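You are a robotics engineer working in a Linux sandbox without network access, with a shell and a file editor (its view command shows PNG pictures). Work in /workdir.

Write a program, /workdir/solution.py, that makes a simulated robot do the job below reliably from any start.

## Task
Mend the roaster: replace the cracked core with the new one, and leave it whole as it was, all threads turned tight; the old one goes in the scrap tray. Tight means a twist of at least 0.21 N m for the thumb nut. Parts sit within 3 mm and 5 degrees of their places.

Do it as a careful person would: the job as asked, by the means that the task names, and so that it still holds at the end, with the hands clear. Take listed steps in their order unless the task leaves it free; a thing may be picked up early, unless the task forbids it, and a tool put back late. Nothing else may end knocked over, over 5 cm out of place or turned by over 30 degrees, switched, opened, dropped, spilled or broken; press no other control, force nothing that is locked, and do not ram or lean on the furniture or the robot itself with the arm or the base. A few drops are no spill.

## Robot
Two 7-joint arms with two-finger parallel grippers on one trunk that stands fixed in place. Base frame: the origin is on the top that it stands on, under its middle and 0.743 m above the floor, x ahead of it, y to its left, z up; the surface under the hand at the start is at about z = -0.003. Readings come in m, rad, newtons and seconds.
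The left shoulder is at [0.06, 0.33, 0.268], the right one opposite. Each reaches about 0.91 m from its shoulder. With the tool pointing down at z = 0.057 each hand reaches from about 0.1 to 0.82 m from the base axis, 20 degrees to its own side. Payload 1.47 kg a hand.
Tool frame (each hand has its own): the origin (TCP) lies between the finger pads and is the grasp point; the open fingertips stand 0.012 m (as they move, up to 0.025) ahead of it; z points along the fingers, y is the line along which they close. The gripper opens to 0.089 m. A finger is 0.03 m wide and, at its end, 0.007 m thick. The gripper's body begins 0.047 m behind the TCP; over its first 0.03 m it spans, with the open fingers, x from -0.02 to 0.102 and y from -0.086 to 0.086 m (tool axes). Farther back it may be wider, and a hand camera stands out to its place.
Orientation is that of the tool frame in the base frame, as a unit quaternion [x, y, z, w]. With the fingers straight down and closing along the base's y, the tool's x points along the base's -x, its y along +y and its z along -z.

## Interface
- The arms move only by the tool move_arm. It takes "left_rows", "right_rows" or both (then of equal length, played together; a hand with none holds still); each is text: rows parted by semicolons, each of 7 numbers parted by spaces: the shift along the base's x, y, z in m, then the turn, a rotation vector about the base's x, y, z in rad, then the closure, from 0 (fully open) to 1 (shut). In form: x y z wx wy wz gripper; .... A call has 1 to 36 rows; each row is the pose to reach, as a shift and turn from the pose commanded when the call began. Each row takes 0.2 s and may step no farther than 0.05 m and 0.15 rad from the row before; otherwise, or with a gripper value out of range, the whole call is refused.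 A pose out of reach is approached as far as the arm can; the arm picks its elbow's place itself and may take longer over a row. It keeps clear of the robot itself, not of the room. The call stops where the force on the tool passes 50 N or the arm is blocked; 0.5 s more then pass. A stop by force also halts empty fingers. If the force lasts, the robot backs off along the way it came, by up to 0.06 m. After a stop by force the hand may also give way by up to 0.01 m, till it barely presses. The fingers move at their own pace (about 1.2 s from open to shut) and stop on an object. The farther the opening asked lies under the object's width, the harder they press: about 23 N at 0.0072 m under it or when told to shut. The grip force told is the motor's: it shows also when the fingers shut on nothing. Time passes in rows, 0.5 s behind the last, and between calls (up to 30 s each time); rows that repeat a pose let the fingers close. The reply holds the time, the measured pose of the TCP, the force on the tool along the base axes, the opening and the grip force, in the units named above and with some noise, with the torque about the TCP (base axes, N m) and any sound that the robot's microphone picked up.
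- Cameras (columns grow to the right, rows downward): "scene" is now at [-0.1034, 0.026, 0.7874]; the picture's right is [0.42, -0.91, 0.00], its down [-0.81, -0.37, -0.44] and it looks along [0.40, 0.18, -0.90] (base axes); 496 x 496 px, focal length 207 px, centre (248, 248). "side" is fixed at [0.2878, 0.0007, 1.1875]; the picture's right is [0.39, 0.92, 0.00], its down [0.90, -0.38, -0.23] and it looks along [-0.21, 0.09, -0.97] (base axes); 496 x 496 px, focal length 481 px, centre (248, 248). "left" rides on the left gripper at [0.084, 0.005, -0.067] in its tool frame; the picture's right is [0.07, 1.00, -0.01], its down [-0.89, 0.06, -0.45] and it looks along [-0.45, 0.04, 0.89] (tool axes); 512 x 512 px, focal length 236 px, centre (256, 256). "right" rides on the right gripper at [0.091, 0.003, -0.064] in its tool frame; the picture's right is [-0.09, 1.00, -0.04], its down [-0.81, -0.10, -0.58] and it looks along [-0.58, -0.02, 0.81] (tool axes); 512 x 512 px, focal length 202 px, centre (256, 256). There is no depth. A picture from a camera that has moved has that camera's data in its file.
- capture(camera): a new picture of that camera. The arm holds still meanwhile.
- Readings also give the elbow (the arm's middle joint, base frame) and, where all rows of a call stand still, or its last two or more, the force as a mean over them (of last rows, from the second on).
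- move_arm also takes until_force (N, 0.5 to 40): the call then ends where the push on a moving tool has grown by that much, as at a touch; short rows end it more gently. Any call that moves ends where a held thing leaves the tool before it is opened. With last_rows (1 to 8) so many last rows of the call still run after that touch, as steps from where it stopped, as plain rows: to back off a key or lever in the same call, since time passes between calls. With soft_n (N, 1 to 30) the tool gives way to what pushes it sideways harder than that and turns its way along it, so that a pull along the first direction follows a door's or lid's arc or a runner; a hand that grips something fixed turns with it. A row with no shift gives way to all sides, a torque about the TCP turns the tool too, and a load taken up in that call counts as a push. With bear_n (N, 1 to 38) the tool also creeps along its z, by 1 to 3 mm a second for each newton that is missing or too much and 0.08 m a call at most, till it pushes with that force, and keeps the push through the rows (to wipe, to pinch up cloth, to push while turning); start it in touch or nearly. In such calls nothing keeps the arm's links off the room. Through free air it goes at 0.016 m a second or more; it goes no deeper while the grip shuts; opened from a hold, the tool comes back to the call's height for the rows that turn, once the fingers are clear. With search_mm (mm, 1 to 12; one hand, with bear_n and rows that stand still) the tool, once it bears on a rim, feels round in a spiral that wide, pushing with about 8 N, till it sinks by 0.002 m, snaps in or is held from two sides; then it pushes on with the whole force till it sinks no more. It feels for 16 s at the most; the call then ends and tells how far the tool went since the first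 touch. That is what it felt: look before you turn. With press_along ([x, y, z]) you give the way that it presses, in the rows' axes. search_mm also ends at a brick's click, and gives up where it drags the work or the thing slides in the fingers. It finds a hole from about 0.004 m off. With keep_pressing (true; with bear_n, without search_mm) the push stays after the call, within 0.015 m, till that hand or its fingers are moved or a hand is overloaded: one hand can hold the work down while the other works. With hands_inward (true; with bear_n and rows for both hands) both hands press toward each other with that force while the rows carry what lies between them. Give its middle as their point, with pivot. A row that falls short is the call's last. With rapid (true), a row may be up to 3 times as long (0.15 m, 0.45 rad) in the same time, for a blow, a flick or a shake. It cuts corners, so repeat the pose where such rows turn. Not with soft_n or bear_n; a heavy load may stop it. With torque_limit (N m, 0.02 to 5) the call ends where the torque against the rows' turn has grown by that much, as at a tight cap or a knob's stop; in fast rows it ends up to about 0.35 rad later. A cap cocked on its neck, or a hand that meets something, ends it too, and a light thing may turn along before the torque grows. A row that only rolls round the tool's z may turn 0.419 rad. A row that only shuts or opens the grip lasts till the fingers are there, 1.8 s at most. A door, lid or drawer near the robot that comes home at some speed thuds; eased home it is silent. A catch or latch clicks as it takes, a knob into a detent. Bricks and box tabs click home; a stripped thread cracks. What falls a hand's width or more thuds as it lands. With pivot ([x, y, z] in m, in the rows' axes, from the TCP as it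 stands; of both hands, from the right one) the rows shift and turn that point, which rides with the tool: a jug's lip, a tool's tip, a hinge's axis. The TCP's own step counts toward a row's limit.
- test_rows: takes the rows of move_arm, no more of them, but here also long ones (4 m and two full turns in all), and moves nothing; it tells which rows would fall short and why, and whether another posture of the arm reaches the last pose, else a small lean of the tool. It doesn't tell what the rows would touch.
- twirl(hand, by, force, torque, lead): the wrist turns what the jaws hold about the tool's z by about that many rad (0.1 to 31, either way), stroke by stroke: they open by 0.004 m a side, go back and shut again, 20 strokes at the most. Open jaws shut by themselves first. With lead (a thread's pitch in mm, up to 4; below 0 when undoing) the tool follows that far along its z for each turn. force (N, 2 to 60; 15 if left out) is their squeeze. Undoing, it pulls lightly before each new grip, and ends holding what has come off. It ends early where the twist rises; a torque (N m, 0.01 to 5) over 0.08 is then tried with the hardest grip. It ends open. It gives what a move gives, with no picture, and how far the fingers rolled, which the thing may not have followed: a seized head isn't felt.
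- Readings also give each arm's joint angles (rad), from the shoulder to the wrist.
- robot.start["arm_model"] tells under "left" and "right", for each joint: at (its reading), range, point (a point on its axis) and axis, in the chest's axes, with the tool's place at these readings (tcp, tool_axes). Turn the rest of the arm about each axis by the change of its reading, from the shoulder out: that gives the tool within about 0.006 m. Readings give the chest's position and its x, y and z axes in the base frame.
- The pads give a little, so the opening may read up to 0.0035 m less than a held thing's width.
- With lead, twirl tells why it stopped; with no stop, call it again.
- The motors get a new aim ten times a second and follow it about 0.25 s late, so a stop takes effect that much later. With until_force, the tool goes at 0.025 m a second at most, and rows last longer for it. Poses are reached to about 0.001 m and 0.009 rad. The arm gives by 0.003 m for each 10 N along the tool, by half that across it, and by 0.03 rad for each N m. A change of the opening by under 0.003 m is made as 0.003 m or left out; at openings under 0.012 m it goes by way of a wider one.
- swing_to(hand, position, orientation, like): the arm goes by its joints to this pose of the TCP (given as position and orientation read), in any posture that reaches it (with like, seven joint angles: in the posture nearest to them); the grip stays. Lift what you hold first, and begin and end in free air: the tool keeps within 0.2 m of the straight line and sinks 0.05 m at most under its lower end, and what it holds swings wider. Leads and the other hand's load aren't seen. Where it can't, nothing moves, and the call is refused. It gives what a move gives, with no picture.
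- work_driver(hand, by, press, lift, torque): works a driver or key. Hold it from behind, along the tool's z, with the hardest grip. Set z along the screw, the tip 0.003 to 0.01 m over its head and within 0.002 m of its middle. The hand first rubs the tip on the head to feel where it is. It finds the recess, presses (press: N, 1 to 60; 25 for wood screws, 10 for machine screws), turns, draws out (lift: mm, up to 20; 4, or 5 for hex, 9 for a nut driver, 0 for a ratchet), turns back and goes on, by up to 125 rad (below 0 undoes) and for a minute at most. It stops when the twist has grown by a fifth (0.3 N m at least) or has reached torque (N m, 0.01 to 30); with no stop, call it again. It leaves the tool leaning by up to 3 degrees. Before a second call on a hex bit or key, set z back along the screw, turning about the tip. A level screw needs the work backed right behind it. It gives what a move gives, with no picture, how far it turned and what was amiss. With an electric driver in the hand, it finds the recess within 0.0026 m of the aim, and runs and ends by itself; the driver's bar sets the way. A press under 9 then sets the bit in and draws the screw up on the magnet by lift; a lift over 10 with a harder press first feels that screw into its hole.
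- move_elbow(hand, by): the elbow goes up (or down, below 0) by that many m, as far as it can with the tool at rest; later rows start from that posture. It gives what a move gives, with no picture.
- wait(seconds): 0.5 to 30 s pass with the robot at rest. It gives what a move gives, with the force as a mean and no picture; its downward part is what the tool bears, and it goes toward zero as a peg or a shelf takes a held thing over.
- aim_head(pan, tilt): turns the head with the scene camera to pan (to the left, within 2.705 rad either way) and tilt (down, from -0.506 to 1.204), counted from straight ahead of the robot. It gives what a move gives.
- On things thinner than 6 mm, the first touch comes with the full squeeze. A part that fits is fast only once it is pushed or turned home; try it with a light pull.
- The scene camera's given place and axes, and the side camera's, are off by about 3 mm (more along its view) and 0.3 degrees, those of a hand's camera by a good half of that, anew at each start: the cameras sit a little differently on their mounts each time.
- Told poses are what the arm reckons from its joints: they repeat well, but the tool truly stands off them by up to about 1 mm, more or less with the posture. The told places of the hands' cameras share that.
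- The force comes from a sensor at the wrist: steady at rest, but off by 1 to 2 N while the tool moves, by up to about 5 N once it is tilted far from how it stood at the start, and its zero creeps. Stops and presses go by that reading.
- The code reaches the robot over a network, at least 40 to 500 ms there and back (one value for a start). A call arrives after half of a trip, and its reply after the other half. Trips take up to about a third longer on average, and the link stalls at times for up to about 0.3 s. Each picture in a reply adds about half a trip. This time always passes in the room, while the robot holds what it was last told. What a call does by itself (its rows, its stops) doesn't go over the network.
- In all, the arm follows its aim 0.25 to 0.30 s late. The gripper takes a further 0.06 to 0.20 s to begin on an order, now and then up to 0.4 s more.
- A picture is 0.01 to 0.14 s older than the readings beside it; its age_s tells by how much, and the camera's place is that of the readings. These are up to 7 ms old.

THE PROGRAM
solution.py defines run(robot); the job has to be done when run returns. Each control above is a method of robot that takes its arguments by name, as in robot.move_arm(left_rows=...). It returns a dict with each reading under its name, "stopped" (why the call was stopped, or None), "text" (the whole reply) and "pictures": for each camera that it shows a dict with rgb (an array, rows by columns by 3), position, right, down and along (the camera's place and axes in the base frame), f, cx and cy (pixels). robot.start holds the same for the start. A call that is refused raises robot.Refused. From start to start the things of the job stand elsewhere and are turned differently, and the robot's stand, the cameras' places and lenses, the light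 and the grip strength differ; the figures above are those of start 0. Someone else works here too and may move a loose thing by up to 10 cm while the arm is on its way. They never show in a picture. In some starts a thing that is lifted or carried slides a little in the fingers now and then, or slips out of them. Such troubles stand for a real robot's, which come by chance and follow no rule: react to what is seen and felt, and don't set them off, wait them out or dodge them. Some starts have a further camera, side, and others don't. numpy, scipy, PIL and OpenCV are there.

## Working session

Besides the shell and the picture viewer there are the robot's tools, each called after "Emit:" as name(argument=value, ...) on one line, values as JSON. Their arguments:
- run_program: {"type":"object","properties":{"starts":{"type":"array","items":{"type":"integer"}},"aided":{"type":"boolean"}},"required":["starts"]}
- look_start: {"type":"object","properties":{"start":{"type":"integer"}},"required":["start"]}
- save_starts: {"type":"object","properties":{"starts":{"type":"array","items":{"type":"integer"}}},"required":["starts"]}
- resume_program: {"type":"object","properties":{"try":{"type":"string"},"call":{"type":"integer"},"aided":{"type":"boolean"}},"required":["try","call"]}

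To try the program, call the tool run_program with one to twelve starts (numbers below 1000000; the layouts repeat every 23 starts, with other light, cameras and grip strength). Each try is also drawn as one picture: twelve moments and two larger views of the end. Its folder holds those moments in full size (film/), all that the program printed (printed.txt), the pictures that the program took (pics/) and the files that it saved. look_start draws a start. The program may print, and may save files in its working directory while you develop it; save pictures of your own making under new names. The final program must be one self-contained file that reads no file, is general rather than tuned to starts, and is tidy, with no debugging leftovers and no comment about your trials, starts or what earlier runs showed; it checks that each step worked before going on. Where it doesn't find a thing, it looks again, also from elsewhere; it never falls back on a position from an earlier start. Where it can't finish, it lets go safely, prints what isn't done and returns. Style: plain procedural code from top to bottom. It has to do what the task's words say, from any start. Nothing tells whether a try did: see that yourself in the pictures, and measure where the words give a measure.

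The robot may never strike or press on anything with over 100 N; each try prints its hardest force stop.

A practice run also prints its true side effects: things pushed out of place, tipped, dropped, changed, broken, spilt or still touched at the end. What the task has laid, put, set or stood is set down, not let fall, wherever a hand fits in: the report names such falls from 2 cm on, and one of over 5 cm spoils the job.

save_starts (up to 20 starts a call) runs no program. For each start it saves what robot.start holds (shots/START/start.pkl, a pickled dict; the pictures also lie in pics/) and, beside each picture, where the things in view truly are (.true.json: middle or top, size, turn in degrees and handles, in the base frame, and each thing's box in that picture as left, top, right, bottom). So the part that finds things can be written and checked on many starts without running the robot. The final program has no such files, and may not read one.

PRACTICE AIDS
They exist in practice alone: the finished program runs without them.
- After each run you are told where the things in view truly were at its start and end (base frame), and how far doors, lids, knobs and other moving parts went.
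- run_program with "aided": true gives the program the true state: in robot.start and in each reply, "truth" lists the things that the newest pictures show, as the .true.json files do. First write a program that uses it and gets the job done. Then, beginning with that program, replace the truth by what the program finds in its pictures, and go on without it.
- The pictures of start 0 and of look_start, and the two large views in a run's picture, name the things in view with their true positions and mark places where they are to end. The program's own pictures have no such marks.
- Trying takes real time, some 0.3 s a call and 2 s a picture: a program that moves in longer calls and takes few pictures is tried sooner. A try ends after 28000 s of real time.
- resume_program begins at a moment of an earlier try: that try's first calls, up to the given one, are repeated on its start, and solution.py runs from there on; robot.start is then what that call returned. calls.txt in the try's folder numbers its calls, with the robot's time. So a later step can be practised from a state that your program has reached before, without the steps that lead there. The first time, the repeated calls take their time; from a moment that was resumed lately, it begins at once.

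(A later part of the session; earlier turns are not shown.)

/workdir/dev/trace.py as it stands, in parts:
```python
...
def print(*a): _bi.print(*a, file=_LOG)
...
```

```bash
cd /workdir && cat src/30_pictures.py src/35_parts.py
```

```text
# ---------------------------------------------------------------- pictures

def project(view, points):
    """Pixels of points; those behind the camera fall far outside the picture."""
    local = (points - view["position"]) @ view["axes"]
    pixels = view["centre"] + view["f"] * local[..., :2] / np.maximum(local[..., 2:], 1e-4)
    return np.where(local[..., 2:] > 1e-4, np.clip(pixels, -9999, 9999), -9999)


def rays(view, pixels):
    flat = (np.asarray(pixels, float) - view["centre"]) / view["f"]
    return np.concatenate([flat, np.ones_like(flat[..., :1])], -1) @ view["axes"].T


def on_plane(view, pixels, z):
    """Where the rays through pixels meet the level plane at height z."""
    ray = rays(view, pixels)
    return view["position"] + ray * (z - view["position"][2]) / np.minimum(ray[..., 2:], -1e-3)


def sample(image, pixels, outside=0.0):
    """The image's values at pixels, interpolated."""
    pixels = pixels.astype(np.float32)
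    spread = pixels.reshape(-1, pixels.shape[-2], 2)
    values = cv2.remap(image.astype(np.float32, copy=False), spread, None, cv2.INTER_LINEAR,
                       borderValue=(outside,) * 4)
    return values.reshape(pixels.shape[:-1] + image.shape[2:])


def tones(rgb):
    """Log brightness, redness and blueness; the last two barely change with the light."""
    red, green, blue = cv2.split(np.log(rgb + 8))
    return np.dstack([(red + green + blue) / 3, red - green, blue - (red + green) / 2])


def finger_blocks(gap):
    """Blocks round the fingers and the gripper's body, in tool axes."""
    tip, blocks = tip_reach(gap), [block([0, 0], -0.05, 0.02, 0.045, 0.07, foot=-0.15)]
    for way in (1, -1):
        for top, inner, width in ((0.0, 0.0, 0.0075), (0.012, 0.0, 0.011), (0.03, 0.0, 0.018),
                                  (0.042, 0.002, 0.036), (0.056, 0.002, 0.055)):
            blocks.append(block([0, way * (gap / 2 + inner + width / 2)], tip - top, 0,
                                0.03 + 0.08 * top, width, foot=-0.07))
    return blocks


def covered(view, hits):
    """A mask of the pixels whose rays hit something, by a test on unit rays."""
    rows, columns = view["smooth"].shape[:2]
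    ray = rays(view, np.stack(np.meshgrid(np.arange(1.5, columns, 4), np.arange(1.5, rows, 4)), -1))
    mask = hits(ray / np.linalg.norm(ray, axis=2, keepdims=True)).astype(np.float32)
    return cv2.resize(cv2.dilate(mask, np.ones((3, 3))), (columns, rows), interpolation=cv2.INTER_NEAREST) > 0


def robot_balls(camera):
    """Balls round the mast and the arms, leaving out the camera's own hand."""
    balls = [MAST_BALLS[:-1]]
    for hand in ARMS:
        outfit = hand_balls(hand, ARMS[hand]["gap"])
        centres, radii = arm_balls(hand, outfit=outfit[:0] if hand == camera else outfit)
        balls.append(np.c_[centres[0], 1.1 * radii])
    return np.vstack(balls)


def meets_balls(eye, ray, balls, length=np.inf):
    """Which unit rays from an eye meet a ball within their length."""
    offsets, radii = balls[:, :3] - eye, balls[:, 3]
    distances = np.linalg.norm(offsets, axis=1)
    seen = distances > radii + 0.012
    tangents = np.sqrt(distances[seen] ** 2 - radii[seen] ** 2)
    return ((ray @ offsets[seen].T > tangents) & (tangents < length)).any(-1)


def behind_robot(view, points):
    toward = points - view["position"]
    length = np.linalg.norm(toward, axis=1, keepdims=True)
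    return meets_balls(view["position"], toward / length, view["balls"], length)


def tones_round(view, places, offsets):
    """The tones at some offsets from each place, unless the robot hides them."""
    seen = sample(view["all tones"], project(view, places[:, None] + offsets), np.nan)
    seen[behind_robot(view, places + offsets.mean(0))] = np.nan
    return seen


def meets_fingers(view, ray):
    eye, ray = (view["position"] - view["tcp"]) @ view["tool"], (ray @ view["tool"])[..., None, :]
    x, y, _, half_length, half_width, radius, foot, top = np.array(view["fingers"]).T
    half = np.c_[half_length + radius, half_width + radius, (top - foot) / 2] / np.abs(ray)
    middle = (np.c_[x, y, (top + foot) / 2] - eye) / ray
    return (np.maximum((middle - half).max(-1), 0) < (middle + half).min(-1)).any(-1)


def as_view(camera, picture):
    """A picture with its camera's place, its edges, its tones and what the robot hides."""
    smooth = cv2.GaussianBlur(picture["rgb"].astype(np.float32), (0, 0), 0.7)
    dx, dy = (cv2.Sobel(smooth, -1, *order, scale=0.15) for order in ((1, 0), (0, 1)))
    power = (dx * dx + dy * dy).sum(2, keepdims=True)
    grain = max(2.2 * np.sqrt(np.percentile(power, 35)), 2.5)
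    field = np.dstack([(dx * dx - dy * dy).sum(2), 2 * (dx * dy).sum(2)]) / (power + 9 * grain ** 2)
    view = {"camera": camera, "position": np.array(picture["position"]), "f": picture["f"],
            "axes": np.transpose([picture[key] for key in ("right", "down", "along")]),
            "centre": np.array([picture["cx"], picture["cy"]]) - 0.5, "smooth": smooth, "grain": grain,
            "field": cv2.GaussianBlur(field.astype(np.float32), (0, 0), 1.2), "balls": robot_balls(camera),
            "all tones": tones(smooth), "arms": {hand: dict(arm) for hand, arm in ARMS.items()}}
    if camera in ARMS:
        arm = ARMS[camera]
        view.update(tcp=arm["position"], tool=arm["tool"], fingers=finger_blocks(arm["gap"]),
                    position=view["position"] + arm["tool"] @ arm["mount"])
        if arm["gap"] > FULL_GAP - 0.0004 and len(arm["mounts"]) < 5:
            calibrate(view)
        view["all tones"][covered(view, lambda ray: meets_fingers(view, ray))] = np.nan
    robot = covered(view, lambda ray: meets_balls(view["position"], ray, view["balls"]))
    view["tones"] = np.where(robot[..., None], np.nan, view["all tones"])
    return view


def look(camera):
    return as_view(camera, call("capture", camera=camera)["pictures"][camera])


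# ------------------------------------------------------------ part models

# Each kind of part is described at the nominal size, from the middle of its foot:
#   solids  blocks that it fills
#   edges   points, with their directions, on the edges that show in a picture
#   walls   upright round walls (radius, foot, top), whose outline shows as well
#   cues    pairs of points, with the way in which the first one's tone differs
#   balls   balls round it, for when it is carried
#   grip    how far from its axis and above its foot the fingertips go
#   width, opening   how wide it is there, and how wide the fingers come
#   entry, play      how far above its seat it begins to fit closely, and how closely
#   berth   the room that it wants round its axis on the table
#   bore    the radius of the hole that one can see through
BRIGHTER, REDDER, YELLOWER = (2.0, 0.0, 0.0), (0.0, 3.0, 0.0), (0.0, 0.0, -2.5)
ROD_X = 0.0728


def ring(radius, z, x=0.0, count=None):
    angles = np.linspace(0, 2 * np.pi, count or int(np.clip(radius * 2200, 14, 56)), endpoint=False)
    cos, sin, zero = np.cos(angles), np.sin(angles), np.zeros_like(angles)
    return np.c_[x + radius * cos, radius * sin, zero + z, -sin, cos, zero]


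def line(first, second, count):
    return np.c_[np.linspace(first, second, count), np.tile(np.subtract(second, first), (count, 1))]


def cue(first, second, tone):
    return np.c_[ring(*first, count=10)[:, :3], ring(*second, count=10)[:, :3], np.tile(tone, (10, 1))]


FINGER_EDGES = np.vstack([line([-0.011, 0.04435, 0.01036], [0.011, 0.04435, 0.01036], 10),
                          line([-0.01437, 0.04435, -0.018], [-0.01437, 0.04435, 0.006], 10),
                          line([0.016, 0.0468, 0.0092], [0.016, 0.0499, 0.0092], 8),
                          line([0.016, 0.05113, -0.005], [0.016, 0.05113, 0.006], 8)])
KINDS = {
    "base": dict(
        solids=[block([0, 0], 0.03, 0.0815, foot=0)],
        edges=[ring(0.0816, 0.03), ring(0.0515, 0.033), ring(0.021, 0.04)], walls=[],
        cues=[cue((0.098, 0.0), (0.072, 0.03), YELLOWER)]),
    "rod": dict(
        solids=[block([0, 0], 0.18, 0.003, foot=0)],
        edges=[ring(0.00205, 0.181, count=24)], walls=[(0.0027, 0.05, 0.175)], cues=[]),
    "core": dict(
        solids=[block([0, 0], 0.123, 0.029, foot=0)],
        edges=[ring(0.0291, 0.123), ring(0.0228, 0.1226), ring(0.0292, 0.001)],
        walls=[(0.0294, 0.005, 0.118)],
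        cues=[cue((0.026, 0.123), (0.016, 0.123), BRIGHTER)],
        balls=[[0, 0, z, 0.035] for z in (0.02, 0.06, 0.1)],
        grip=(0.0, 0.094), width=0.058, opening=FULL_GAP, entry=0.01, play=0.0014, berth=0.1),
    "jacket": dict(
        solids=[block([0, 0], 0.129, 0.0578, foot=0), block([0, 0], 0.161, 0.0283, foot=0)],
        edges=[ring(0.0284, 0.161), ring(0.0238, 0.1605), ring(0.058, 0.1285), ring(0.0594, 0.001)],
        walls=[(0.059, 0.005, 0.122)],
        cues=[cue((0.051, 0.13), (0.026, 0.161), REDDER)],
        balls=[[*point[:3], 0.028] for point in ring(0.04, 0.02, count=6)] + [[0, 0, 0.09, 0.068]],
        grip=(0.0, 0.135), width=0.0566, opening=FULL_GAP, entry=0.012, play=0.002, berth=0.13),
    "yoke": dict(
        solids=[block([0, 0], 0.0108, 0, 0.175, 0.0254, foot=0), block([0, 0], 0.0108, 0.0432, foot=0)],
        edges=[ring(0.0432, 0.0108)[np.r_[4:25, 32:53]], ring(0.032, 0.0108, count=24)]
        + [line([way * 0.046, y, 0.0108], [way * 0.084, y, 0.0108], 10)
           for way in (1, -1) for y in (0.0127, -0.0127)]
        + [line([x, -0.01, 0.0108], [x, 0.01, 0.0108], 8) for x in (0.0875, -0.0875)],
        walls=[],
        cues=[cue((0.053, 0.0108), (0.0375, 0.0108), BRIGHTER)],
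        balls=[[0, 0, 0.005, 0.044], [0.07, 0, 0.005, 0.022], [-0.07, 0, 0.005, 0.022]],
        grip=(0.061, 0.0015), width=0.0254, opening=0.044, entry=0.0212, play=0.0016, berth=0.11,
        bore=0.032),
    "nut": dict(
        solids=[block([0, 0], 0.0158, 0.0076, foot=0), block([0, 0], 0.0158, 0.0125, foot=0.0047)],
        edges=[ring(0.0125, 0.0158, count=36), ring(0.003, 0.0158, count=20)], walls=[],
        cues=[cue((0.008, 0.0158), (0.0, 0.0158), BRIGHTER), cue((0.008, 0.0158), (0.022, 0.0158), YELLOWER)],
        balls=[[0, 0, 0.008, 0.015]],
        grip=(0.0, 0.003), width=0.026, opening=0.038, entry=0.0104, play=0.001, berth=0.05),
    "lid": dict(
        solids=[block([0, 0], 0.01, 0.0309, foot=0), block([0, 0], 0.036, 0.0095, foot=0),
                block([0, 0], 0.0325, 0.011, foot=0)],
        edges=[ring(0.0309, 0.01), ring(0.0109, 0.0325), ring(0.008, 0.036)], walls=[],
        cues=[cue((0.023, 0.012), (0.004, 0.036), BRIGHTER)],
        balls=[[0, 0, 0.015, 0.032]],
        grip=(0.0, 0.0222), width=0.022, opening=0.044, entry=0.0073, play=0.0012, berth=0.06),
}
# A round part that has fallen over shows other edges and walls, and it has:
#   rests   the ways it can lie: its tilt, and the height of the middle of its foot
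#   rescue  where it is taken: how far from its foot, how wide it is there, and how deep
FALLEN = {
    "core": dict(
        edges=[ring(radius, z) for radius in (0.0291, 0.0228) for z in (0.0, 0.123)],
        walls=[(0.0294, 0.003, 0.058), (0.0294, 0.065, 0.12)],
        rests=[(np.pi / 2, 0.0294)], rescue=(0.098, 0.058, 0.012)),
    "jacket": dict(
        edges=KINDS["jacket"]["edges"],
        walls=[(0.059, 0.005, 0.06), (0.059, 0.067, 0.122), (0.0284, 0.135, 0.158)],
        rests=[(np.pi / 2, 0.059)], rescue=(0.149, 0.0566, 0.008)),
    "nut": dict(
        edges=[ring(0.0125, 0.0158), ring(0.0125, 0.0047), ring(0.0076, 0.0047), ring(0.0076, 0.0, count=24),
               ring(0.0036, 0.0), ring(0.003, 0.0158)],
        walls=[(0.0127, 0.006, 0.015)],
        rests=[(0.73, 0.0051), (np.pi / 2, 0.0128), (np.pi, 0.0158)], rescue=(0.015, 0.026, 0.005)),
    "lid": dict(
        edges=[ring(0.0309, 0.0), ring(0.0309, 0.01)], walls=[],
        rests=[(2.27, 0.03), (np.pi, 0.036)], rescue=(0.005, 0.0618, 0.01)),
}
# The parts from the bottom up, each with its kind, its seat on the base and the part that locates it.
PARTS = {"base": ("base", [0, 0, 0], "base"),
         "first rod": ("rod", [ROD_X, 0, 0], "base"),
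         "second rod": ("rod", [-ROD_X, 0, 0], "base"),
         "cracked core": ("core", [0, 0, 0.03], "base"),
         "new core": ("core", [0, 0, 0.03], "base"),
         "jacket": ("jacket", [0, 0, 0.03], "base"),
         "yoke": ("yoke", [0, 0, 0.1598], "base"),
         "first nut": ("nut", [ROD_X, 0, 0.1706], "first rod"),
         "second nut": ("nut", [-ROD_X, 0, 0.1706], "second rod"),
         "lid": ("lid", [0, 0, 0.1837], "jacket")}


def kind_of(name):
    return KINDS[PARTS[name][0]]


def fallen_kind_of(name):
    return {"rests": [(0.0, 0.005)], **kind_of(name), **FALLEN.get(PARTS[name][0], {})}


def parts_that_are(where):
    return [name for name in PARTS if name in THINGS and THINGS[name]["where"] == where]


def seated_but(name):
    return [other for other in parts_that_are("seated") if other != name]


def pose_of(name, view=None):
    """Where a part's foot is, and its axes: now, or when a picture was taken."""
    thing = THINGS[name]
    if thing["where"] not in ARMS:
        return thing["place"], thing["axes"]
    arm = (ARMS if view is None else view["arms"])[thing["where"]]
    return arm["position"] + arm["tool"] @ thing["place"], arm["tool"] @ thing["axes"]


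def on_part(name, points):
    """Points of a part's model in the base frame."""
    place, axes = pose_of(name)
    return place + STATE["scale"] * np.asarray(points) @ axes.T


def middle_of(name):
    return on_part(name, UP * kind_of(name)["solids"][0][-1] / 2)


def tilt_of(name):
    return np.arccos(np.clip(pose_of(name)[1][2, 2], -1, 1))


def hull_of(name, margin=0.0):
    """Points all round a part's model."""
    return np.vstack([ring(half_width + radius + margin, height, end, 12)[:, :3]
                      for *_, half_length, half_width, radius, foot, top in kind_of(name)["solids"]
                      for height in (foot, top) for end in (half_length, -half_length)])


def bottom_of(name):
    return on_part(name, hull_of(name))[:, 2].min()


def seat_of(name):
    support = PARTS[name][2]
    return on_part(support, np.subtract(PARTS[name][1], PARTS[support][1]))


def height_of(name):
    """How far a part is above its seat."""
    return pose_of(name)[0][2] - seat_of(name)[2]


def set_pose(name, place, axes, where=None):
    """Note a part's pose, and where it is: seated, loose, or in one of the hands."""
    where, scale = where or THINGS[name]["where"], STATE["scale"]
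    if axes[2, 2] > 0.995:
        yaw = bearing(axes[:, 0])
        blocks = [block(place, place[2] + top, radius, 2 * half_length, 2 * half_width, yaw)
                  for *_, half_length, half_width, radius, _, top
                  in scale * np.array(kind_of(name)["solids"])]
    else:
        hull = place + scale * hull_of(name) @ axes.T
        middle, size, turn = cv2.minAreaRect(hull[:, :2].astype(np.float32))
        blocks = [block(middle, hull[:, 2].max(), 0.0, *size, np.radians(turn))]
    if where in ARMS:
        tool = ARMS[where]["tool"]
        place, axes = (place - ARMS[where]["position"]) @ tool, tool.T @ axes
    THINGS[name] = {"where": where, "place": place, "axes": axes, "blocks": blocks}


def lose(name):
    """Note that a part is no longer where it was."""
    STATE["last seen"][name] = pose_of(name)[0]
    del THINGS[name]
```

```bash
cd /workdir && cat src/36_fitting.py; cat dev/trace.py | head -90 | cut -c1-200
```

```text
# ----------------------------------------------------------- finding parts

def hidden(view, points):
    """Which points lie behind a part, behind the robot or outside the picture."""
    toward = view["position"] - points
    toward /= np.linalg.norm(toward, axis=1, keepdims=True)
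    steps = np.cumsum(np.geomspace(0.002, 0.012, 45))[:, None, None]
    trail = points + steps * toward
    ahead = (trail - view["position"]) @ view["axes"][:, 2] > 0.02
    blocked = np.zeros(ahead.shape, bool)
    for name in THINGS:
        place, axes = pose_of(name, view)
        local = (trail - place) @ axes / STATE["scale"]
        solid = block_distances(local, kind_of(name)["solids"]).min(2) < -0.0007
        blocked |= solid & (apart(local.T, UP).T > kind_of(name).get("bore", -1) + 0.0007)
    if view["camera"] in ARMS:
        local = (trail - view["tcp"]) @ view["tool"]
        blocked |= block_distances(local, view["fingers"]).min(2) < 0.0005
    outside = (np.abs(project(view, points) - view["centre"]) > view["centre"] - 3).any(1)
    return (blocked & ahead).any(0) | outside | behind_robot(view, points)


def outline(name, view):
    """The points, with directions, where a part should show an edge in a picture."""
    place, axes = pose_of(name)
    eye = (view["position"] - place) @ axes / STATE["scale"]
    kind = fallen_kind_of(name) if tilt_of(name) > 0.55 else kind_of(name)
    rows = list(kind["edges"])
    for radius, foot, top in kind["walls"]:
        if apart(eye, UP) > 1.15 * radius:
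            for way in (1, -1):
                limb = radius * heading(bearing(eye) + way * np.arccos(radius / apart(eye, UP)))
                rows.append(line(limb + UP * foot, limb + UP * top, 10))
    rows = np.vstack(rows)
    rows = np.c_[on_part(name, rows[:, :3]), rows[:, 3:] @ axes.T]
    return rows[~hidden(view, rows[:, :3])]


def nearest_edges(view, pixels, normals, window):
    """How far along its normal each pixel has an edge, and whether it has one at all."""
    offsets = np.arange(-window - 0.5, window + 0.6, 0.5)
    across = pixels[:, None] + offsets[:, None] * normals[:, None]
    strength, crosswise = (
        np.linalg.norm(sample(view["smooth"], across + step) - sample(view["smooth"], across - step), axis=2)
        for step in (0.6 * normals[:, None], 0.6 * normals[:, None, ::-1] * [1, -1]))
    before, here, after = strength[:, :-2], strength[:, 1:-1], strength[:, 2:]
    peaks = (here >= before) & (here > after) & (here > 2 * crosswise[:, 1:-1]) & (here > view["grain"])
    merit = peaks * np.sqrt(here) / (1 + (offsets[1:-1] / window) ** 2)
    best = np.arange(len(pixels)), merit.argmax(1)
    bend = np.minimum(before - 2 * here + after, -1e-6)
    return (offsets[1:-1] + np.clip(0.25 * (before - after) / bend, -0.25, 0.25))[best], peaks[best]


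def edge_support(view, points, further):
    """For each set of points, how much edge runs from them toward their further points."""
    pixels = project(view, points)
    x, y = np.moveaxis(project(view, further) - pixels, -1, 0)
    field = sample(view["field"], pixels)
    return ((field[..., 0] * (y * y - x * x) - field[..., 1] * 2 * x * y) / (x * x + y * y + 1e-12)).sum(-1)


def settle(outlines, spread, frame, pivot):
    """The motion that lays outlines on the edges in their pictures.

    The spread tells how far they may be off: three shifts and three turns in
    the frame's axes, and their growth. Gives the share of the outlines that
    has an edge, the seven changes, and a function that moves points by them.
    """
    normals = [project(view, rows[:, :3] + 1e-3 * rows[:, 3:]) - project(view, rows[:, :3])
               for view, rows in outlines]
    normals = [n[:, ::-1] * [1, -1] / np.linalg.norm(n, axis=1, keepdims=True) for n in normals]
    units = np.diag(spread)[np.flatnonzero(spread)]

    def carried(guess, points):
        change = guess @ units
        turn = np.swapaxes(about(change[..., 3:6] @ frame.T), -1, -2)
        growth = 1 + change[..., None, 6:]
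        return pivot + change[..., None, :3] @ frame.T + (points - pivot) @ turn * growth

    def pixels(guess):
        return [project(view, carried(guess, rows[:, :3])) for view, rows in outlines]

    def edges(guess, window):
        found = [nearest_edges(view, spots, normal, window)
                 for (view, _), spots, normal in zip(outlines, pixels(guess), normals)]
        return map(np.concatenate, zip(*found))

    def refined(guess):
        here = np.vstack(pixels(guess))
        slopes = np.stack([((np.vstack(pixels(guess + step)) - here) * np.vstack(normals)).sum(1) / 0.01
                           for step in 0.01 * np.eye(len(units))], 1)
        for window in (5, 5, 4, 3, 3, 2, 2, 2):
            offsets, found = edges(guess, window)
            weighed = slopes.T * (0.4 * found / (1 + (3 * offsets / window) ** 2))
            guess = guess + np.linalg.solve(weighed @ slopes + np.eye(len(units)), weighed @ offsets - guess)
        offsets, found = edges(guess, 2)
        return np.mean(found * np.exp(-(offsets / 1.2) ** 2)), guess

    guesses, support = STATE["dice"].normal(size=(3000, len(units))), 0.0
    for view, rows in outlines:
        some = rows[::len(rows) // 80 + 1]
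        support = support + edge_support(view, carried(guesses, some[:, :3]),
                                         carried(guesses, some[:, :3] + 1e-3 * some[:, 3:]))
    starts = [np.zeros(len(units)), *guesses[np.argsort(-support)[:5]]]
    share, best = max(map(refined, starts), key=lambda result: result[0] - 0.003 * result[1] @ result[1])
    return share, best @ units, lambda point: carried(best, point[None])[0]


def fit(names, views, spread, frame=np.eye(3), pivot=None, least=0.5):
    """Correct the poses of parts, as one, by pictures.

    Gives the share of their outline that was seen; under the least share they
    are left as they were.
    """
    outlines = [(view, np.vstack([outline(name, view) for name in names])) for view in views]
    outlines = [(view, rows) for view, rows in outlines if len(rows) >= 15]
    if not outlines:
        return 0.0
    share, change, carried = settle(outlines, spread, frame, pose_of(names[0])[0] if pivot is None else pivot)
    if share >= least:
        for name in names:
            place, axes = pose_of(name)
            set_pose(name, carried(place), about(frame @ change[3:6]) @ axes)
        STATE["scale"] *= 1 + change[6]
    return share


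def calibrate(view):
    """Correct a hand camera's place by where it shows the wide open fingers."""
    arm = ARMS[view["camera"]]
    rows = np.vstack([FINGER_EDGES, FINGER_EDGES * [1, -1, 1, 1, -1, 1]])
    rows = np.c_[view["tcp"] + rows[:, :3] @ view["tool"].T, rows[:, 3:] @ view["tool"].T]
    share, change, _ = settle([(view, rows)], [0.0022] * 3 + [0] * 4, view["tool"], view["tcp"])
    if share > 0.68:
        arm["mounts"].append(arm["mount"] - change[:3])
        view["position"] += view["tool"] @ (np.median(arm["mounts"], axis=0) - arm["mount"])
        arm["mount"] = np.median(arm["mounts"], axis=0)


def is_round(names):
    return not {"base", "yoke"} & set(names)


def level_spread(names, shift, turn=0.04, rise=0.0, growth=0.0):
    return [shift, shift, rise, 0, 0, 0 if is_round(names) else turn, growth]


def free_spread(name, shift, turn):
    return [shift, shift, shift, turn, turn, 0 if is_round([name]) else turn, 0]


def shown(name, views):
    """The largest share of a part's edges that one of the pictures should show."""
    return max(len(outline(name, view)) for view in views) / len(np.vstack(kind_of(name)["edges"]))


def move_model(names, place, axes):
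    """Give the first part a new pose; the others go with it."""
    old_place, old_axes = pose_of(names[0])
    turn = about(turn_between(old_axes, axes))
    for name in names:
        own_place, own_axes = pose_of(name)
        set_pose(name, place + turn @ (own_place - old_place), turn @ own_axes)


def shift_model(names, shift):
    for name in names:
        place, axes = pose_of(name)
        set_pose(name, place + shift, axes)


def likeness(names, views, places):
    """For each place, how much the pictures' tones look like the topmost parts standing there."""
    place, axes = pose_of(names[0])
    scores = []
    central = [name for name in names if apart(pose_of(name)[0], place) < 0.02]
    for name in central[central.index("jacket") if "jacket" in central else -1:]:
        for rows in kind_of(name)["cues"]:
            pairs = (on_part(name, rows[:, :6].reshape(-1, 3)) - place) @ axes
            seen = np.stack([tones_round(view, places, pairs) for view in views])
            votes = np.tanh(((seen[:, :, ::2] - seen[:, :, 1::2]) * rows[:, 6:]).sum(3))
            scores.append(np.nansum(votes, (0, 2)) / np.maximum(np.isfinite(votes).sum((0, 2)), len(rows)))
    return (np.mean(scores, 0) + np.min(scores, 0)) / 2


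def best_turn(names, views):
    """The turn about their axis at which the parts' edges agree best with the pictures."""
    place, axes = pose_of(names[0])
    turns = about(np.outer(np.radians(np.arange(-90, 90, 1.5)), UP))
    support = 0.0
    for name in names:
        rows = np.vstack(kind_of(name)["edges"])
        ends = [place + (on_part(name, points) - place) @ turns.transpose(0, 2, 1)
                for points in (rows[:, :3], rows[:, :3] + 1e-3 * rows[:, 3:])]
        support = support + sum(edge_support(view, *ends) for view in views)
    return turns[np.argmax(support)] @ axes


def find(names, views, places, growth=0.0, least=0.6):
    """Look for parts that stand upright at any of some places; True where they are seen."""
    before = best = dict(THINGS), STATE["scale"]
    for name in set(names) - set(THINGS):
        set_pose(name, STATE["scale"] * np.array(PARTS[name][1]), np.eye(3), "seated" if names[1:] else "loose")
    supposed, scores = dict(THINGS), likeness(names, views, places)
    for _ in range(6):
        if scores.max() < 0.15:
            break
        place = places[scores.argmax()]
        scores[apart(places.T, place) < 0.015] = -1
        move_model(names, place, about(UP * bearing(pose_of(names[0])[1][:, 0])))
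        fit(names, views, level_spread(names, 0.004, turn=0, growth=growth), least=0.0)
        if not is_round(names):
            move_model(names, pose_of(names[0])[0], best_turn(names, views))
        share = fit(names, views, level_spread(names, 0.002, rise=0.001, growth=growth), least=0.0)
        if (share >= least and max(shown(name, views) for name in names) > 0.35
                and likeness(names, views, pose_of(names[0])[0][None]) > 0.15):
            least, best = share, (dict(THINGS), STATE["scale"])
        THINGS.update(supposed)
        STATE["scale"] = before[1]
    THINGS.clear()
    THINGS.update(best[0])
    STATE["scale"] = best[1]
    return best is not before


def fallen_support(name, views, places, axes):
    """For each place, how much the pictures' edges look like a round part lying there."""
    kind, scale, support = fallen_kind_of(name), STATE["scale"], 0.0
    for view in views:
        toward = view["position"] - places.mean(0)
        rows = np.vstack(kind["edges"])[::2]
        trail = rows[:, :3] + np.outer([0.003, 0.006], toward @ axes / np.linalg.norm(toward))[:, None]
        rows = rows[block_distances(trail, kind["solids"]).min((0, 2)) > -0.0003]
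        points = places[:, None] + scale * rows[:, :3] @ axes.T
        support = support + edge_support(view, points, points + 1e-3 * rows[:, 3:] @ axes.T)
        side = np.cross(axes[:, 2], view["position"] - places)[:, None]
        side /= np.linalg.norm(side, axis=2, keepdims=True)
        for radius, foot, top in kind["walls"]:
            for way in (1, -1):
                wall = way * radius * side + np.outer(np.linspace(foot, top, 8), axes[:, 2])
                points = places[:, None] + scale * wall
                support = support + edge_support(view, points, points + 1e-3 * axes[:, 2])
    return support


def brass_match(name, view):
    """How well a nut's silhouette agrees with what is yellow round it in a picture."""
    silhouette = np.zeros(view["tones"].shape[:2], np.uint8)
    pixels = project(view, on_part(name, hull_of(name))).round().astype(np.int32)
    for corners in np.split(pixels, len(kind_of(name)["solids"])):
        cv2.fillConvexPoly(silhouette, cv2.convexHull(corners), 1)
    near = (cv2.dilate(silhouette, np.ones((19, 19))) > 0) & np.isfinite(view["tones"][..., 2])
    if silhouette[near].sum() < 20:
        return 0.0
    return np.nan_to_num(np.corrcoef(silhouette[near], -view["tones"][near, 2])[0, 1])


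def find_fallen(name, views, places, least):
    """Look for a part that lies aslant, on its side or upside down, at any of some places."""
    kind, scale, best = fallen_kind_of(name), STATE["scale"], (0.0, THINGS.pop(name, None))
    for tilt, height in kind["rests"]:
        yaws = np.radians(np.arange(0, 360 if tilt < np.pi else 1, 6))
        turns = about(np.outer(yaws, UP)) @ about([0.0, -tilt, 0.0])
        feet = scale * (UP * height - kind["solids"][0][-1] / 2 * turns[:, :, 2] * [1, 1, 0])
        scores = np.array([fallen_support(name, views, places + foot, axes)
                           for foot, axes in zip(feet, turns)])
        for _ in range(8):
            turn, spot = np.unravel_index(scores.argmax(), scores.shape)
            alike = turns[:, :, 1] @ turns[turn, :, 1] > 0.9
            scores[np.ix_(alike, apart(places.T, places[spot]) < 0.4 * kind["width"])] = -np.inf
            set_pose(name, places[spot] + feet[turn], turns[turn], "loose")
            for shift in (0.002, 0.001):
                spread = free_spread(name, shift, 30 * shift)
                share = fit([name], views, spread, pose_of(name)[1], middle_of(name), least=0.0)
            merit = share + sum(brass_match(name, view) for view in views if "nut" in name)
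            if share >= least and merit > best[0] and shown(name, views) > 0.3:
                best = merit, THINGS[name]
            del THINGS[name]
    if best[1]:
        THINGS[name] = best[1]


def places_round(centre, reach, step):
    """A level grid of places within some reach of a centre."""
    ticks = np.arange(-reach, reach + step / 2, step)
    offsets = np.stack(np.meshgrid(ticks, ticks, [0.0]), -1).reshape(-1, 3)
    return centre + offsets[np.linalg.norm(offsets, axis=1) <= reach]


# ---- development tracing
import pickle as _pk, time as _tm, builtins as _bi, traceback as _tb
_LOG = open('log.txt', 'w', buffering=1)
def print(*a): _bi.print(*a, file=_LOG)
_N = [0, _tm.process_time(), 0]
def _fmt(v, p=4): return np.array2string(np.array(v), precision=p, suppress_small=True, max_line_width=300, separator=',').replace(' ', '')
_plain_call = call
def _state(): return dict(STATE={k: v for k, v in STATE.items() if k not in ('robot', 'mapped')}, ARMS=ARMS, THINGS=THINGS, SHAPES=SHAPES)
def call(control, **a):
    cpu = _tm.process_time() - _N[1]
    try: r = _plain_call(control, **a)
    except Setback as e:
        print('#  REFUSED', e); raise
    finally: _N[1] = _tm.process_time()
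    _N[0] += 1; _N[2] = r.get('t') or _N[2]
    h = a.get('hand') or a.get('camera') or ('left' if 'left_rows' in a else 'right')
    ex = {k: v for k, v in r.items() if not k.startswith(('left_', 'right_', 'chest', 'head ', 'left joints', 'right joints', 'stopped', 'stops so', 'hardest')) and k not in ('text', 'pictures', 'trut
    op = {k: v for k, v in a.items() if k not in ('hand', 'camera', 'left_rows', 'right_rows', 'position', 'orientation', 'like')}
    s = f"#{_N[0]} {_N[2]} {control[:5]} {h[0]}" + (f" cpu{cpu:.1f}" if cpu > 2 else '')
    if h in ARMS and control != 'capture':
        A = ARMS[h]
        s += f" {_fmt(A['position'])} y{bearing(A['tool'][:,0]):.2f} F{_fmt(A['force'],1)} Mz{A['moment'][2]} g{A['gap']}/{A['squeeze']:.0f}"
        if 'like' in a: s += f" q{_fmt(A['joints'],2)} dq{np.abs(A['joints']-a['like']).max():.2f}"
    if 'truth' in r: STATE['truth'] = r['truth']
    if h in ARMS and control != 'capture':
        if _YAW[0]: s += ' NUT' + str([(t['yaw'], t['foot_top_z'][0]) for t in STATE.get('truth', []) if t['name'] == 'thumb nut' and 'centre' in t and apart(t['centre'], A['position']) < 0.04])
        for n in parts_that_are(h): s += ' ' + _err(n).replace(' tilt ', 't')
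    st = r['stopped'] or ''
    print(s, ' '.join(f'{k[:5]}={v}' for k, v in op.items()), 'TOUCH' if 'as much as' in st else 'TORQUE' if 'torque grew' in st else st, ex or '')
    if r.get('pictures'):
        d = {k: v for k, v in r.items() if k != 'text'}
        d['pictures'] = {c: {k: (cv2.imencode('.png', v)[1] if k == 'rgb' else v) for k, v in p.items()} for c, p in r['pictures'].items()}
        d.update(ARMS=ARMS, THINGS=THINGS, SHAPES=SHAPES, scale=STATE['scale'], table=STATE['table'])
        _pk.dump(d, open('c%03d.pkl' % _N[0], 'wb'))
        if 'truth' in r: STATE['truth'] = r['truth']
    return r
_TN = {'base': 'roaster base', 'jacket': 'roaster jacket', 'yoke': 'clamp yoke', 'lid': 'roaster lid', 'first nut': 'thumb nut', 'second nut': 'thumb nut'}
def _err(name):
    ts = [t for t in STATE.get('truth', []) if t['name'] == _TN.get(name, name) and 'centre' in t]
    if not ts or name not in THINGS: return ''
    p = pose_of(name)[0]; t = min(ts, key=lambda t: apart(t['centre'], p))
    if name == 'base': return f"true {t['centre'][:2]} {t['yaw']} z{(p[2]-t['foot_top_z'][0])*1000:.1f}"
    return f"err{_fmt((p - at_height(t['centre'], t['foot_top_z'][0])) * 1000, 1)} tilt {t['tilt']}/{np.degrees(np.arccos(min(1,pose_of(name)[1][2,2]))):.1f}"
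_plain_fit, _plain_find, _deep = fit, find, [0]
def fit(names, views, *a, **k):
    p = pose_of(names[0])[0]; sh = _plain_fit(names, views, *a, **k)
    if not _deep[0]: print(f"   fit {names[0]}{'+' * (len(names) > 1)} {THINGS[names[0]]['where']} {sh:.2f} d{_fmt((pose_of(names[0])[0] - p) * 1000, 1)}", _err(names[0]))
    return sh
def find(names, views, *a, **k):
    _deep[0] += 1
    try: r = _plain_find(names, views, *a, **k)
    finally: _deep[0] -= 1
    print(f"   find {names[0]} {r}", _fmt(pose_of(names[0])[0]) if r else '', _err(names[0]))
    return r
_plain_ff = find_fallen
def find_fallen(name, *a, **k):
    _deep[0] += 1
    try: r = _plain_ff(name, *a, **k)
    finally: _deep[0] -= 1
    print(f"   fallen {name} {r}", _fmt(pose_of(name)[0]) if r else '', _err(name))
    return r
_plain_lose = lose
def lose(name):
    print('== LOST', name, _fmt(pose_of(name)[0], 3), [(t['centre'], t['tilt']) for t in STATE.get('truth', []) if t['name'] == _TN.get(name, name) and 'centre' in t]); _plain_lose(name)
_plain_twist, _YAW = twist_on, [0]
def twist_on(name, hand):
    t = _plain_twist(name, hand); print(f'   twist {t:.2f}'); return t
_plain_travel = travel
def travel(plan):
    print('  plan', plan['hand'], plan.get('where'), f"room {plan['room']:.3f}", *(['lean %.2f stroke %.1f' % (np.arccos(min(1, -plan['hold'][1][2, 2])), plan['stroke']), _fmt(plan['spot'], 3)] if 'ho
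    return _plain_travel(plan)
_plain_step = do_step
def do_step(k):
    name, goal = STEPS[k]; _pk.dump(_state(), open('step%02d.pkl' % k, 'wb'))
    print(f"== STEP {k} {name} {goal} after call {_N[0]} t {_N[2]} scale {STATE['scale']:.4f} table {STATE['table']:.4f}")
    if k >= _STOP: raise SystemExit
    return _plain_step(k)
_plain_run = run
def run(robot):
    try:
        if _RESUME:
            d = _pk.load(open(_RESUME[0] + '/step%02d.pkl' % _RESUME[1], 'rb')); _N[0] = _RESUME[2]
            for k in d: globals()[k].update(d[k])
            STATE['robot'] = robot
            STATE.setdefault('tight', set()); [a.setdefault('dead ends', []) for a in ARMS.values()]
            print('Not done', work(_RESUME[1]))
            for hand in ARMS: persist(stand_back, hand)
        else: _plain_run(robot)
```

```bash
cd /workdir && cp -r src /tmp/src_056 && cat > dev/lint.py <<'EOF'
import ast, glob, builtins, re
src=''.join(open(f).read() for f in sorted(glob.glob('/workdir/src/*.py')))
tree=ast.parse(src)
top={}
for n in tree.body:
    if isinstance(n,(ast.FunctionDef,ast.ClassDef)): top[n.name]=n.lineno
    elif isinstance(n,ast.Assign):
        for t in n.targets:
            for m in ast.walk(t):
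                if isinstance(m,ast.Name): top[m.id]=n.lineno
    elif isinstance(n,(ast.Import,ast.ImportFrom)):
        for a in n.names: top[a.asname or a.name]=n.lineno
loads={m.id for m in ast.walk(tree) if isinstance(m,ast.Name) and isinstance(m.ctx,ast.Load)}
print('unused top', [k for k in top if k not in loads])
for n in tree.body:
    if isinstance(n,ast.FunctionDef):
        st={m.id for m in ast.walk(n) if isinstance(m,ast.Name) and isinstance(m.ctx,ast.Store)}|{a.arg for a in ast.walk(n) if isinstance(a,ast.arg)}|{m.name for m in ast.walk(n) if isinstance(m,(ast.FunctionDef,ast.ExceptHandler)) and m is not n and m.name}
        ld={m.id for m in ast.walk(n) if isinstance(m,ast.Name) and isinstance(m.ctx,ast.Load)}
        sh=[s for s in st if s in top or hasattr(builtins,s)]; un=[s for s in st-ld if s!='_']; ud=[s for s in ld-st if s not in top and not hasattr(builtins,s)]
        if sh or un or ud: print(n.name,'shadows',sh,'unused',un,'undefined',ud)
print('no doc', [n.name for n in tree.body if isinstance(n,ast.FunctionDef) and not ast.get_docstring(n) and n.end_lineno-n.lineno>3])
for i,l in enumerate(src.split('\n')):
    if len(l)>110: print(i+1,len(l),l)
keys=set(re.findall(r'STATE\["([^"]+)"\]',src)); print(sorted(keys))
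EOF
python3 dev/lint.py; tail -12 dev/trace.py | cut -c1-200; cat dev/ed.py
```

```text
unused top ['dijkstra', 'on_plane', 'run']
seed_postures shadows ['pick'] unused [] undefined []
level_spread shadows ['rise'] unused [] undefined []
fit_table shadows ['inside'] unused [] undefined []
recheck_hold shadows ['swing'] unused [] undefined []
plan_at shadows ['rise'] unused [] undefined []
no doc ['random_postures', 'call', 'meets_fingers', 'close_on', 'let_go', 'do_step', 'run']
404 112             room[hopeful] = np.minimum(room[hopeful], slack(hand, sweeps[hopeful, k], outfit, skip, alone=True))
545 111         reply = call("swing_to", hand=hand, position=position.round(5).tolist(), like=second.round(4).tolist(),
1162 112         set_pose(name, STATE["scale"] * np.array(PARTS[name][1]), np.eye(3), "seated" if names[1:] else "loose")
1354 111     bare = opened(seen & (ripple < 0.06) & (cv2.medianBlur(np.float32(np.nan_to_num(unlike)), 3) < 0.38), 0.02)
1969 118         if apart(STATE["tray"], spot) > 0.02 and not on_map(inside(SHAPES["tray"], -0.006 - TRAY_MARGIN), spot[None]):
['back', 'bare', 'clutter', 'dice', 'last seen', 'mapped', 'plan', 'robot', 'scale', 'seen', 'table', 'threads', 'tight', 'top', 'tray']
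        else: _plain_run(robot)
        print('== END t', _N[2])
    except SystemExit: pass
    except Exception: print('== CRASH', _tb.format_exc())
_plain_insert, _plain_sits, _plain_shift = insert, sits_right, shift_model
def insert(name, plan):
    r = _plain_insert(name, plan); print(f"   inserted {name} {r} h{1000*height_of(name):.1f} entry {1000*STATE['scale']*kind_of(name)['entry']:.1f}"); return r
def sits_right(name, *a):
    r = _plain_sits(name, *a); print(f"   sits {name} {r}", _fmt((pose_of(name)[0] - seat_of(name)) * 1000, 1) if name in THINGS else ''); return r
def shift_model(names, shift):
    if np.abs(shift[:2]).max() > 0: print('   shift', _fmt(shift * 1000, 1))
    _plain_shift(names, shift)
def sub(f,*pairs):
    p='/workdir/src/'+f if '/' not in f else f
    import glob; p=glob.glob(p+'*')[0]; s=open(p).read()
    for a,b in zip(pairs[::2],pairs[1::2]):
        assert s.count(a)>=1,(f,a[:70]); s=s.replace(a,b)
    open(p,'w').write(s)
def put(text,after=None):
    """replace (or add after a function) top-level functions by name"""
    import re,glob
    for body in re.split(r'\n\n\n(?=def )',text.strip('\n')):
        name=re.match(r'def (\w+)',body)[1]
        for key,keep in ((name,False),(after,True)):
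            hit=[(p,m) for p in glob.glob('/workdir/src/*.py') for m in [re.search(r'^def %s\(.*?(?=\n\n\n\S|\n*\Z)'%key,open(p).read(),re.S|re.M)] if m]
            if hit:
                p,m=hit[0]; s=m.string; open(p,'w').write(s[:m.start()]+(m[0]+'\n\n\n')*keep+body+s[m.end():]); break
        else: raise KeyError(name)
        after=name
def drop(name):
    import re,glob
    for p in glob.glob('/workdir/src/*.py'):
        s=open(p).read(); t=re.sub(r'\n\n\ndef %s\(.*?(?=\n\n\n\S|\n*\Z)'%name,'',s,count=1,flags=re.S)
        if t!=s: open(p,'w').write(t); return
    raise KeyError(name)
```

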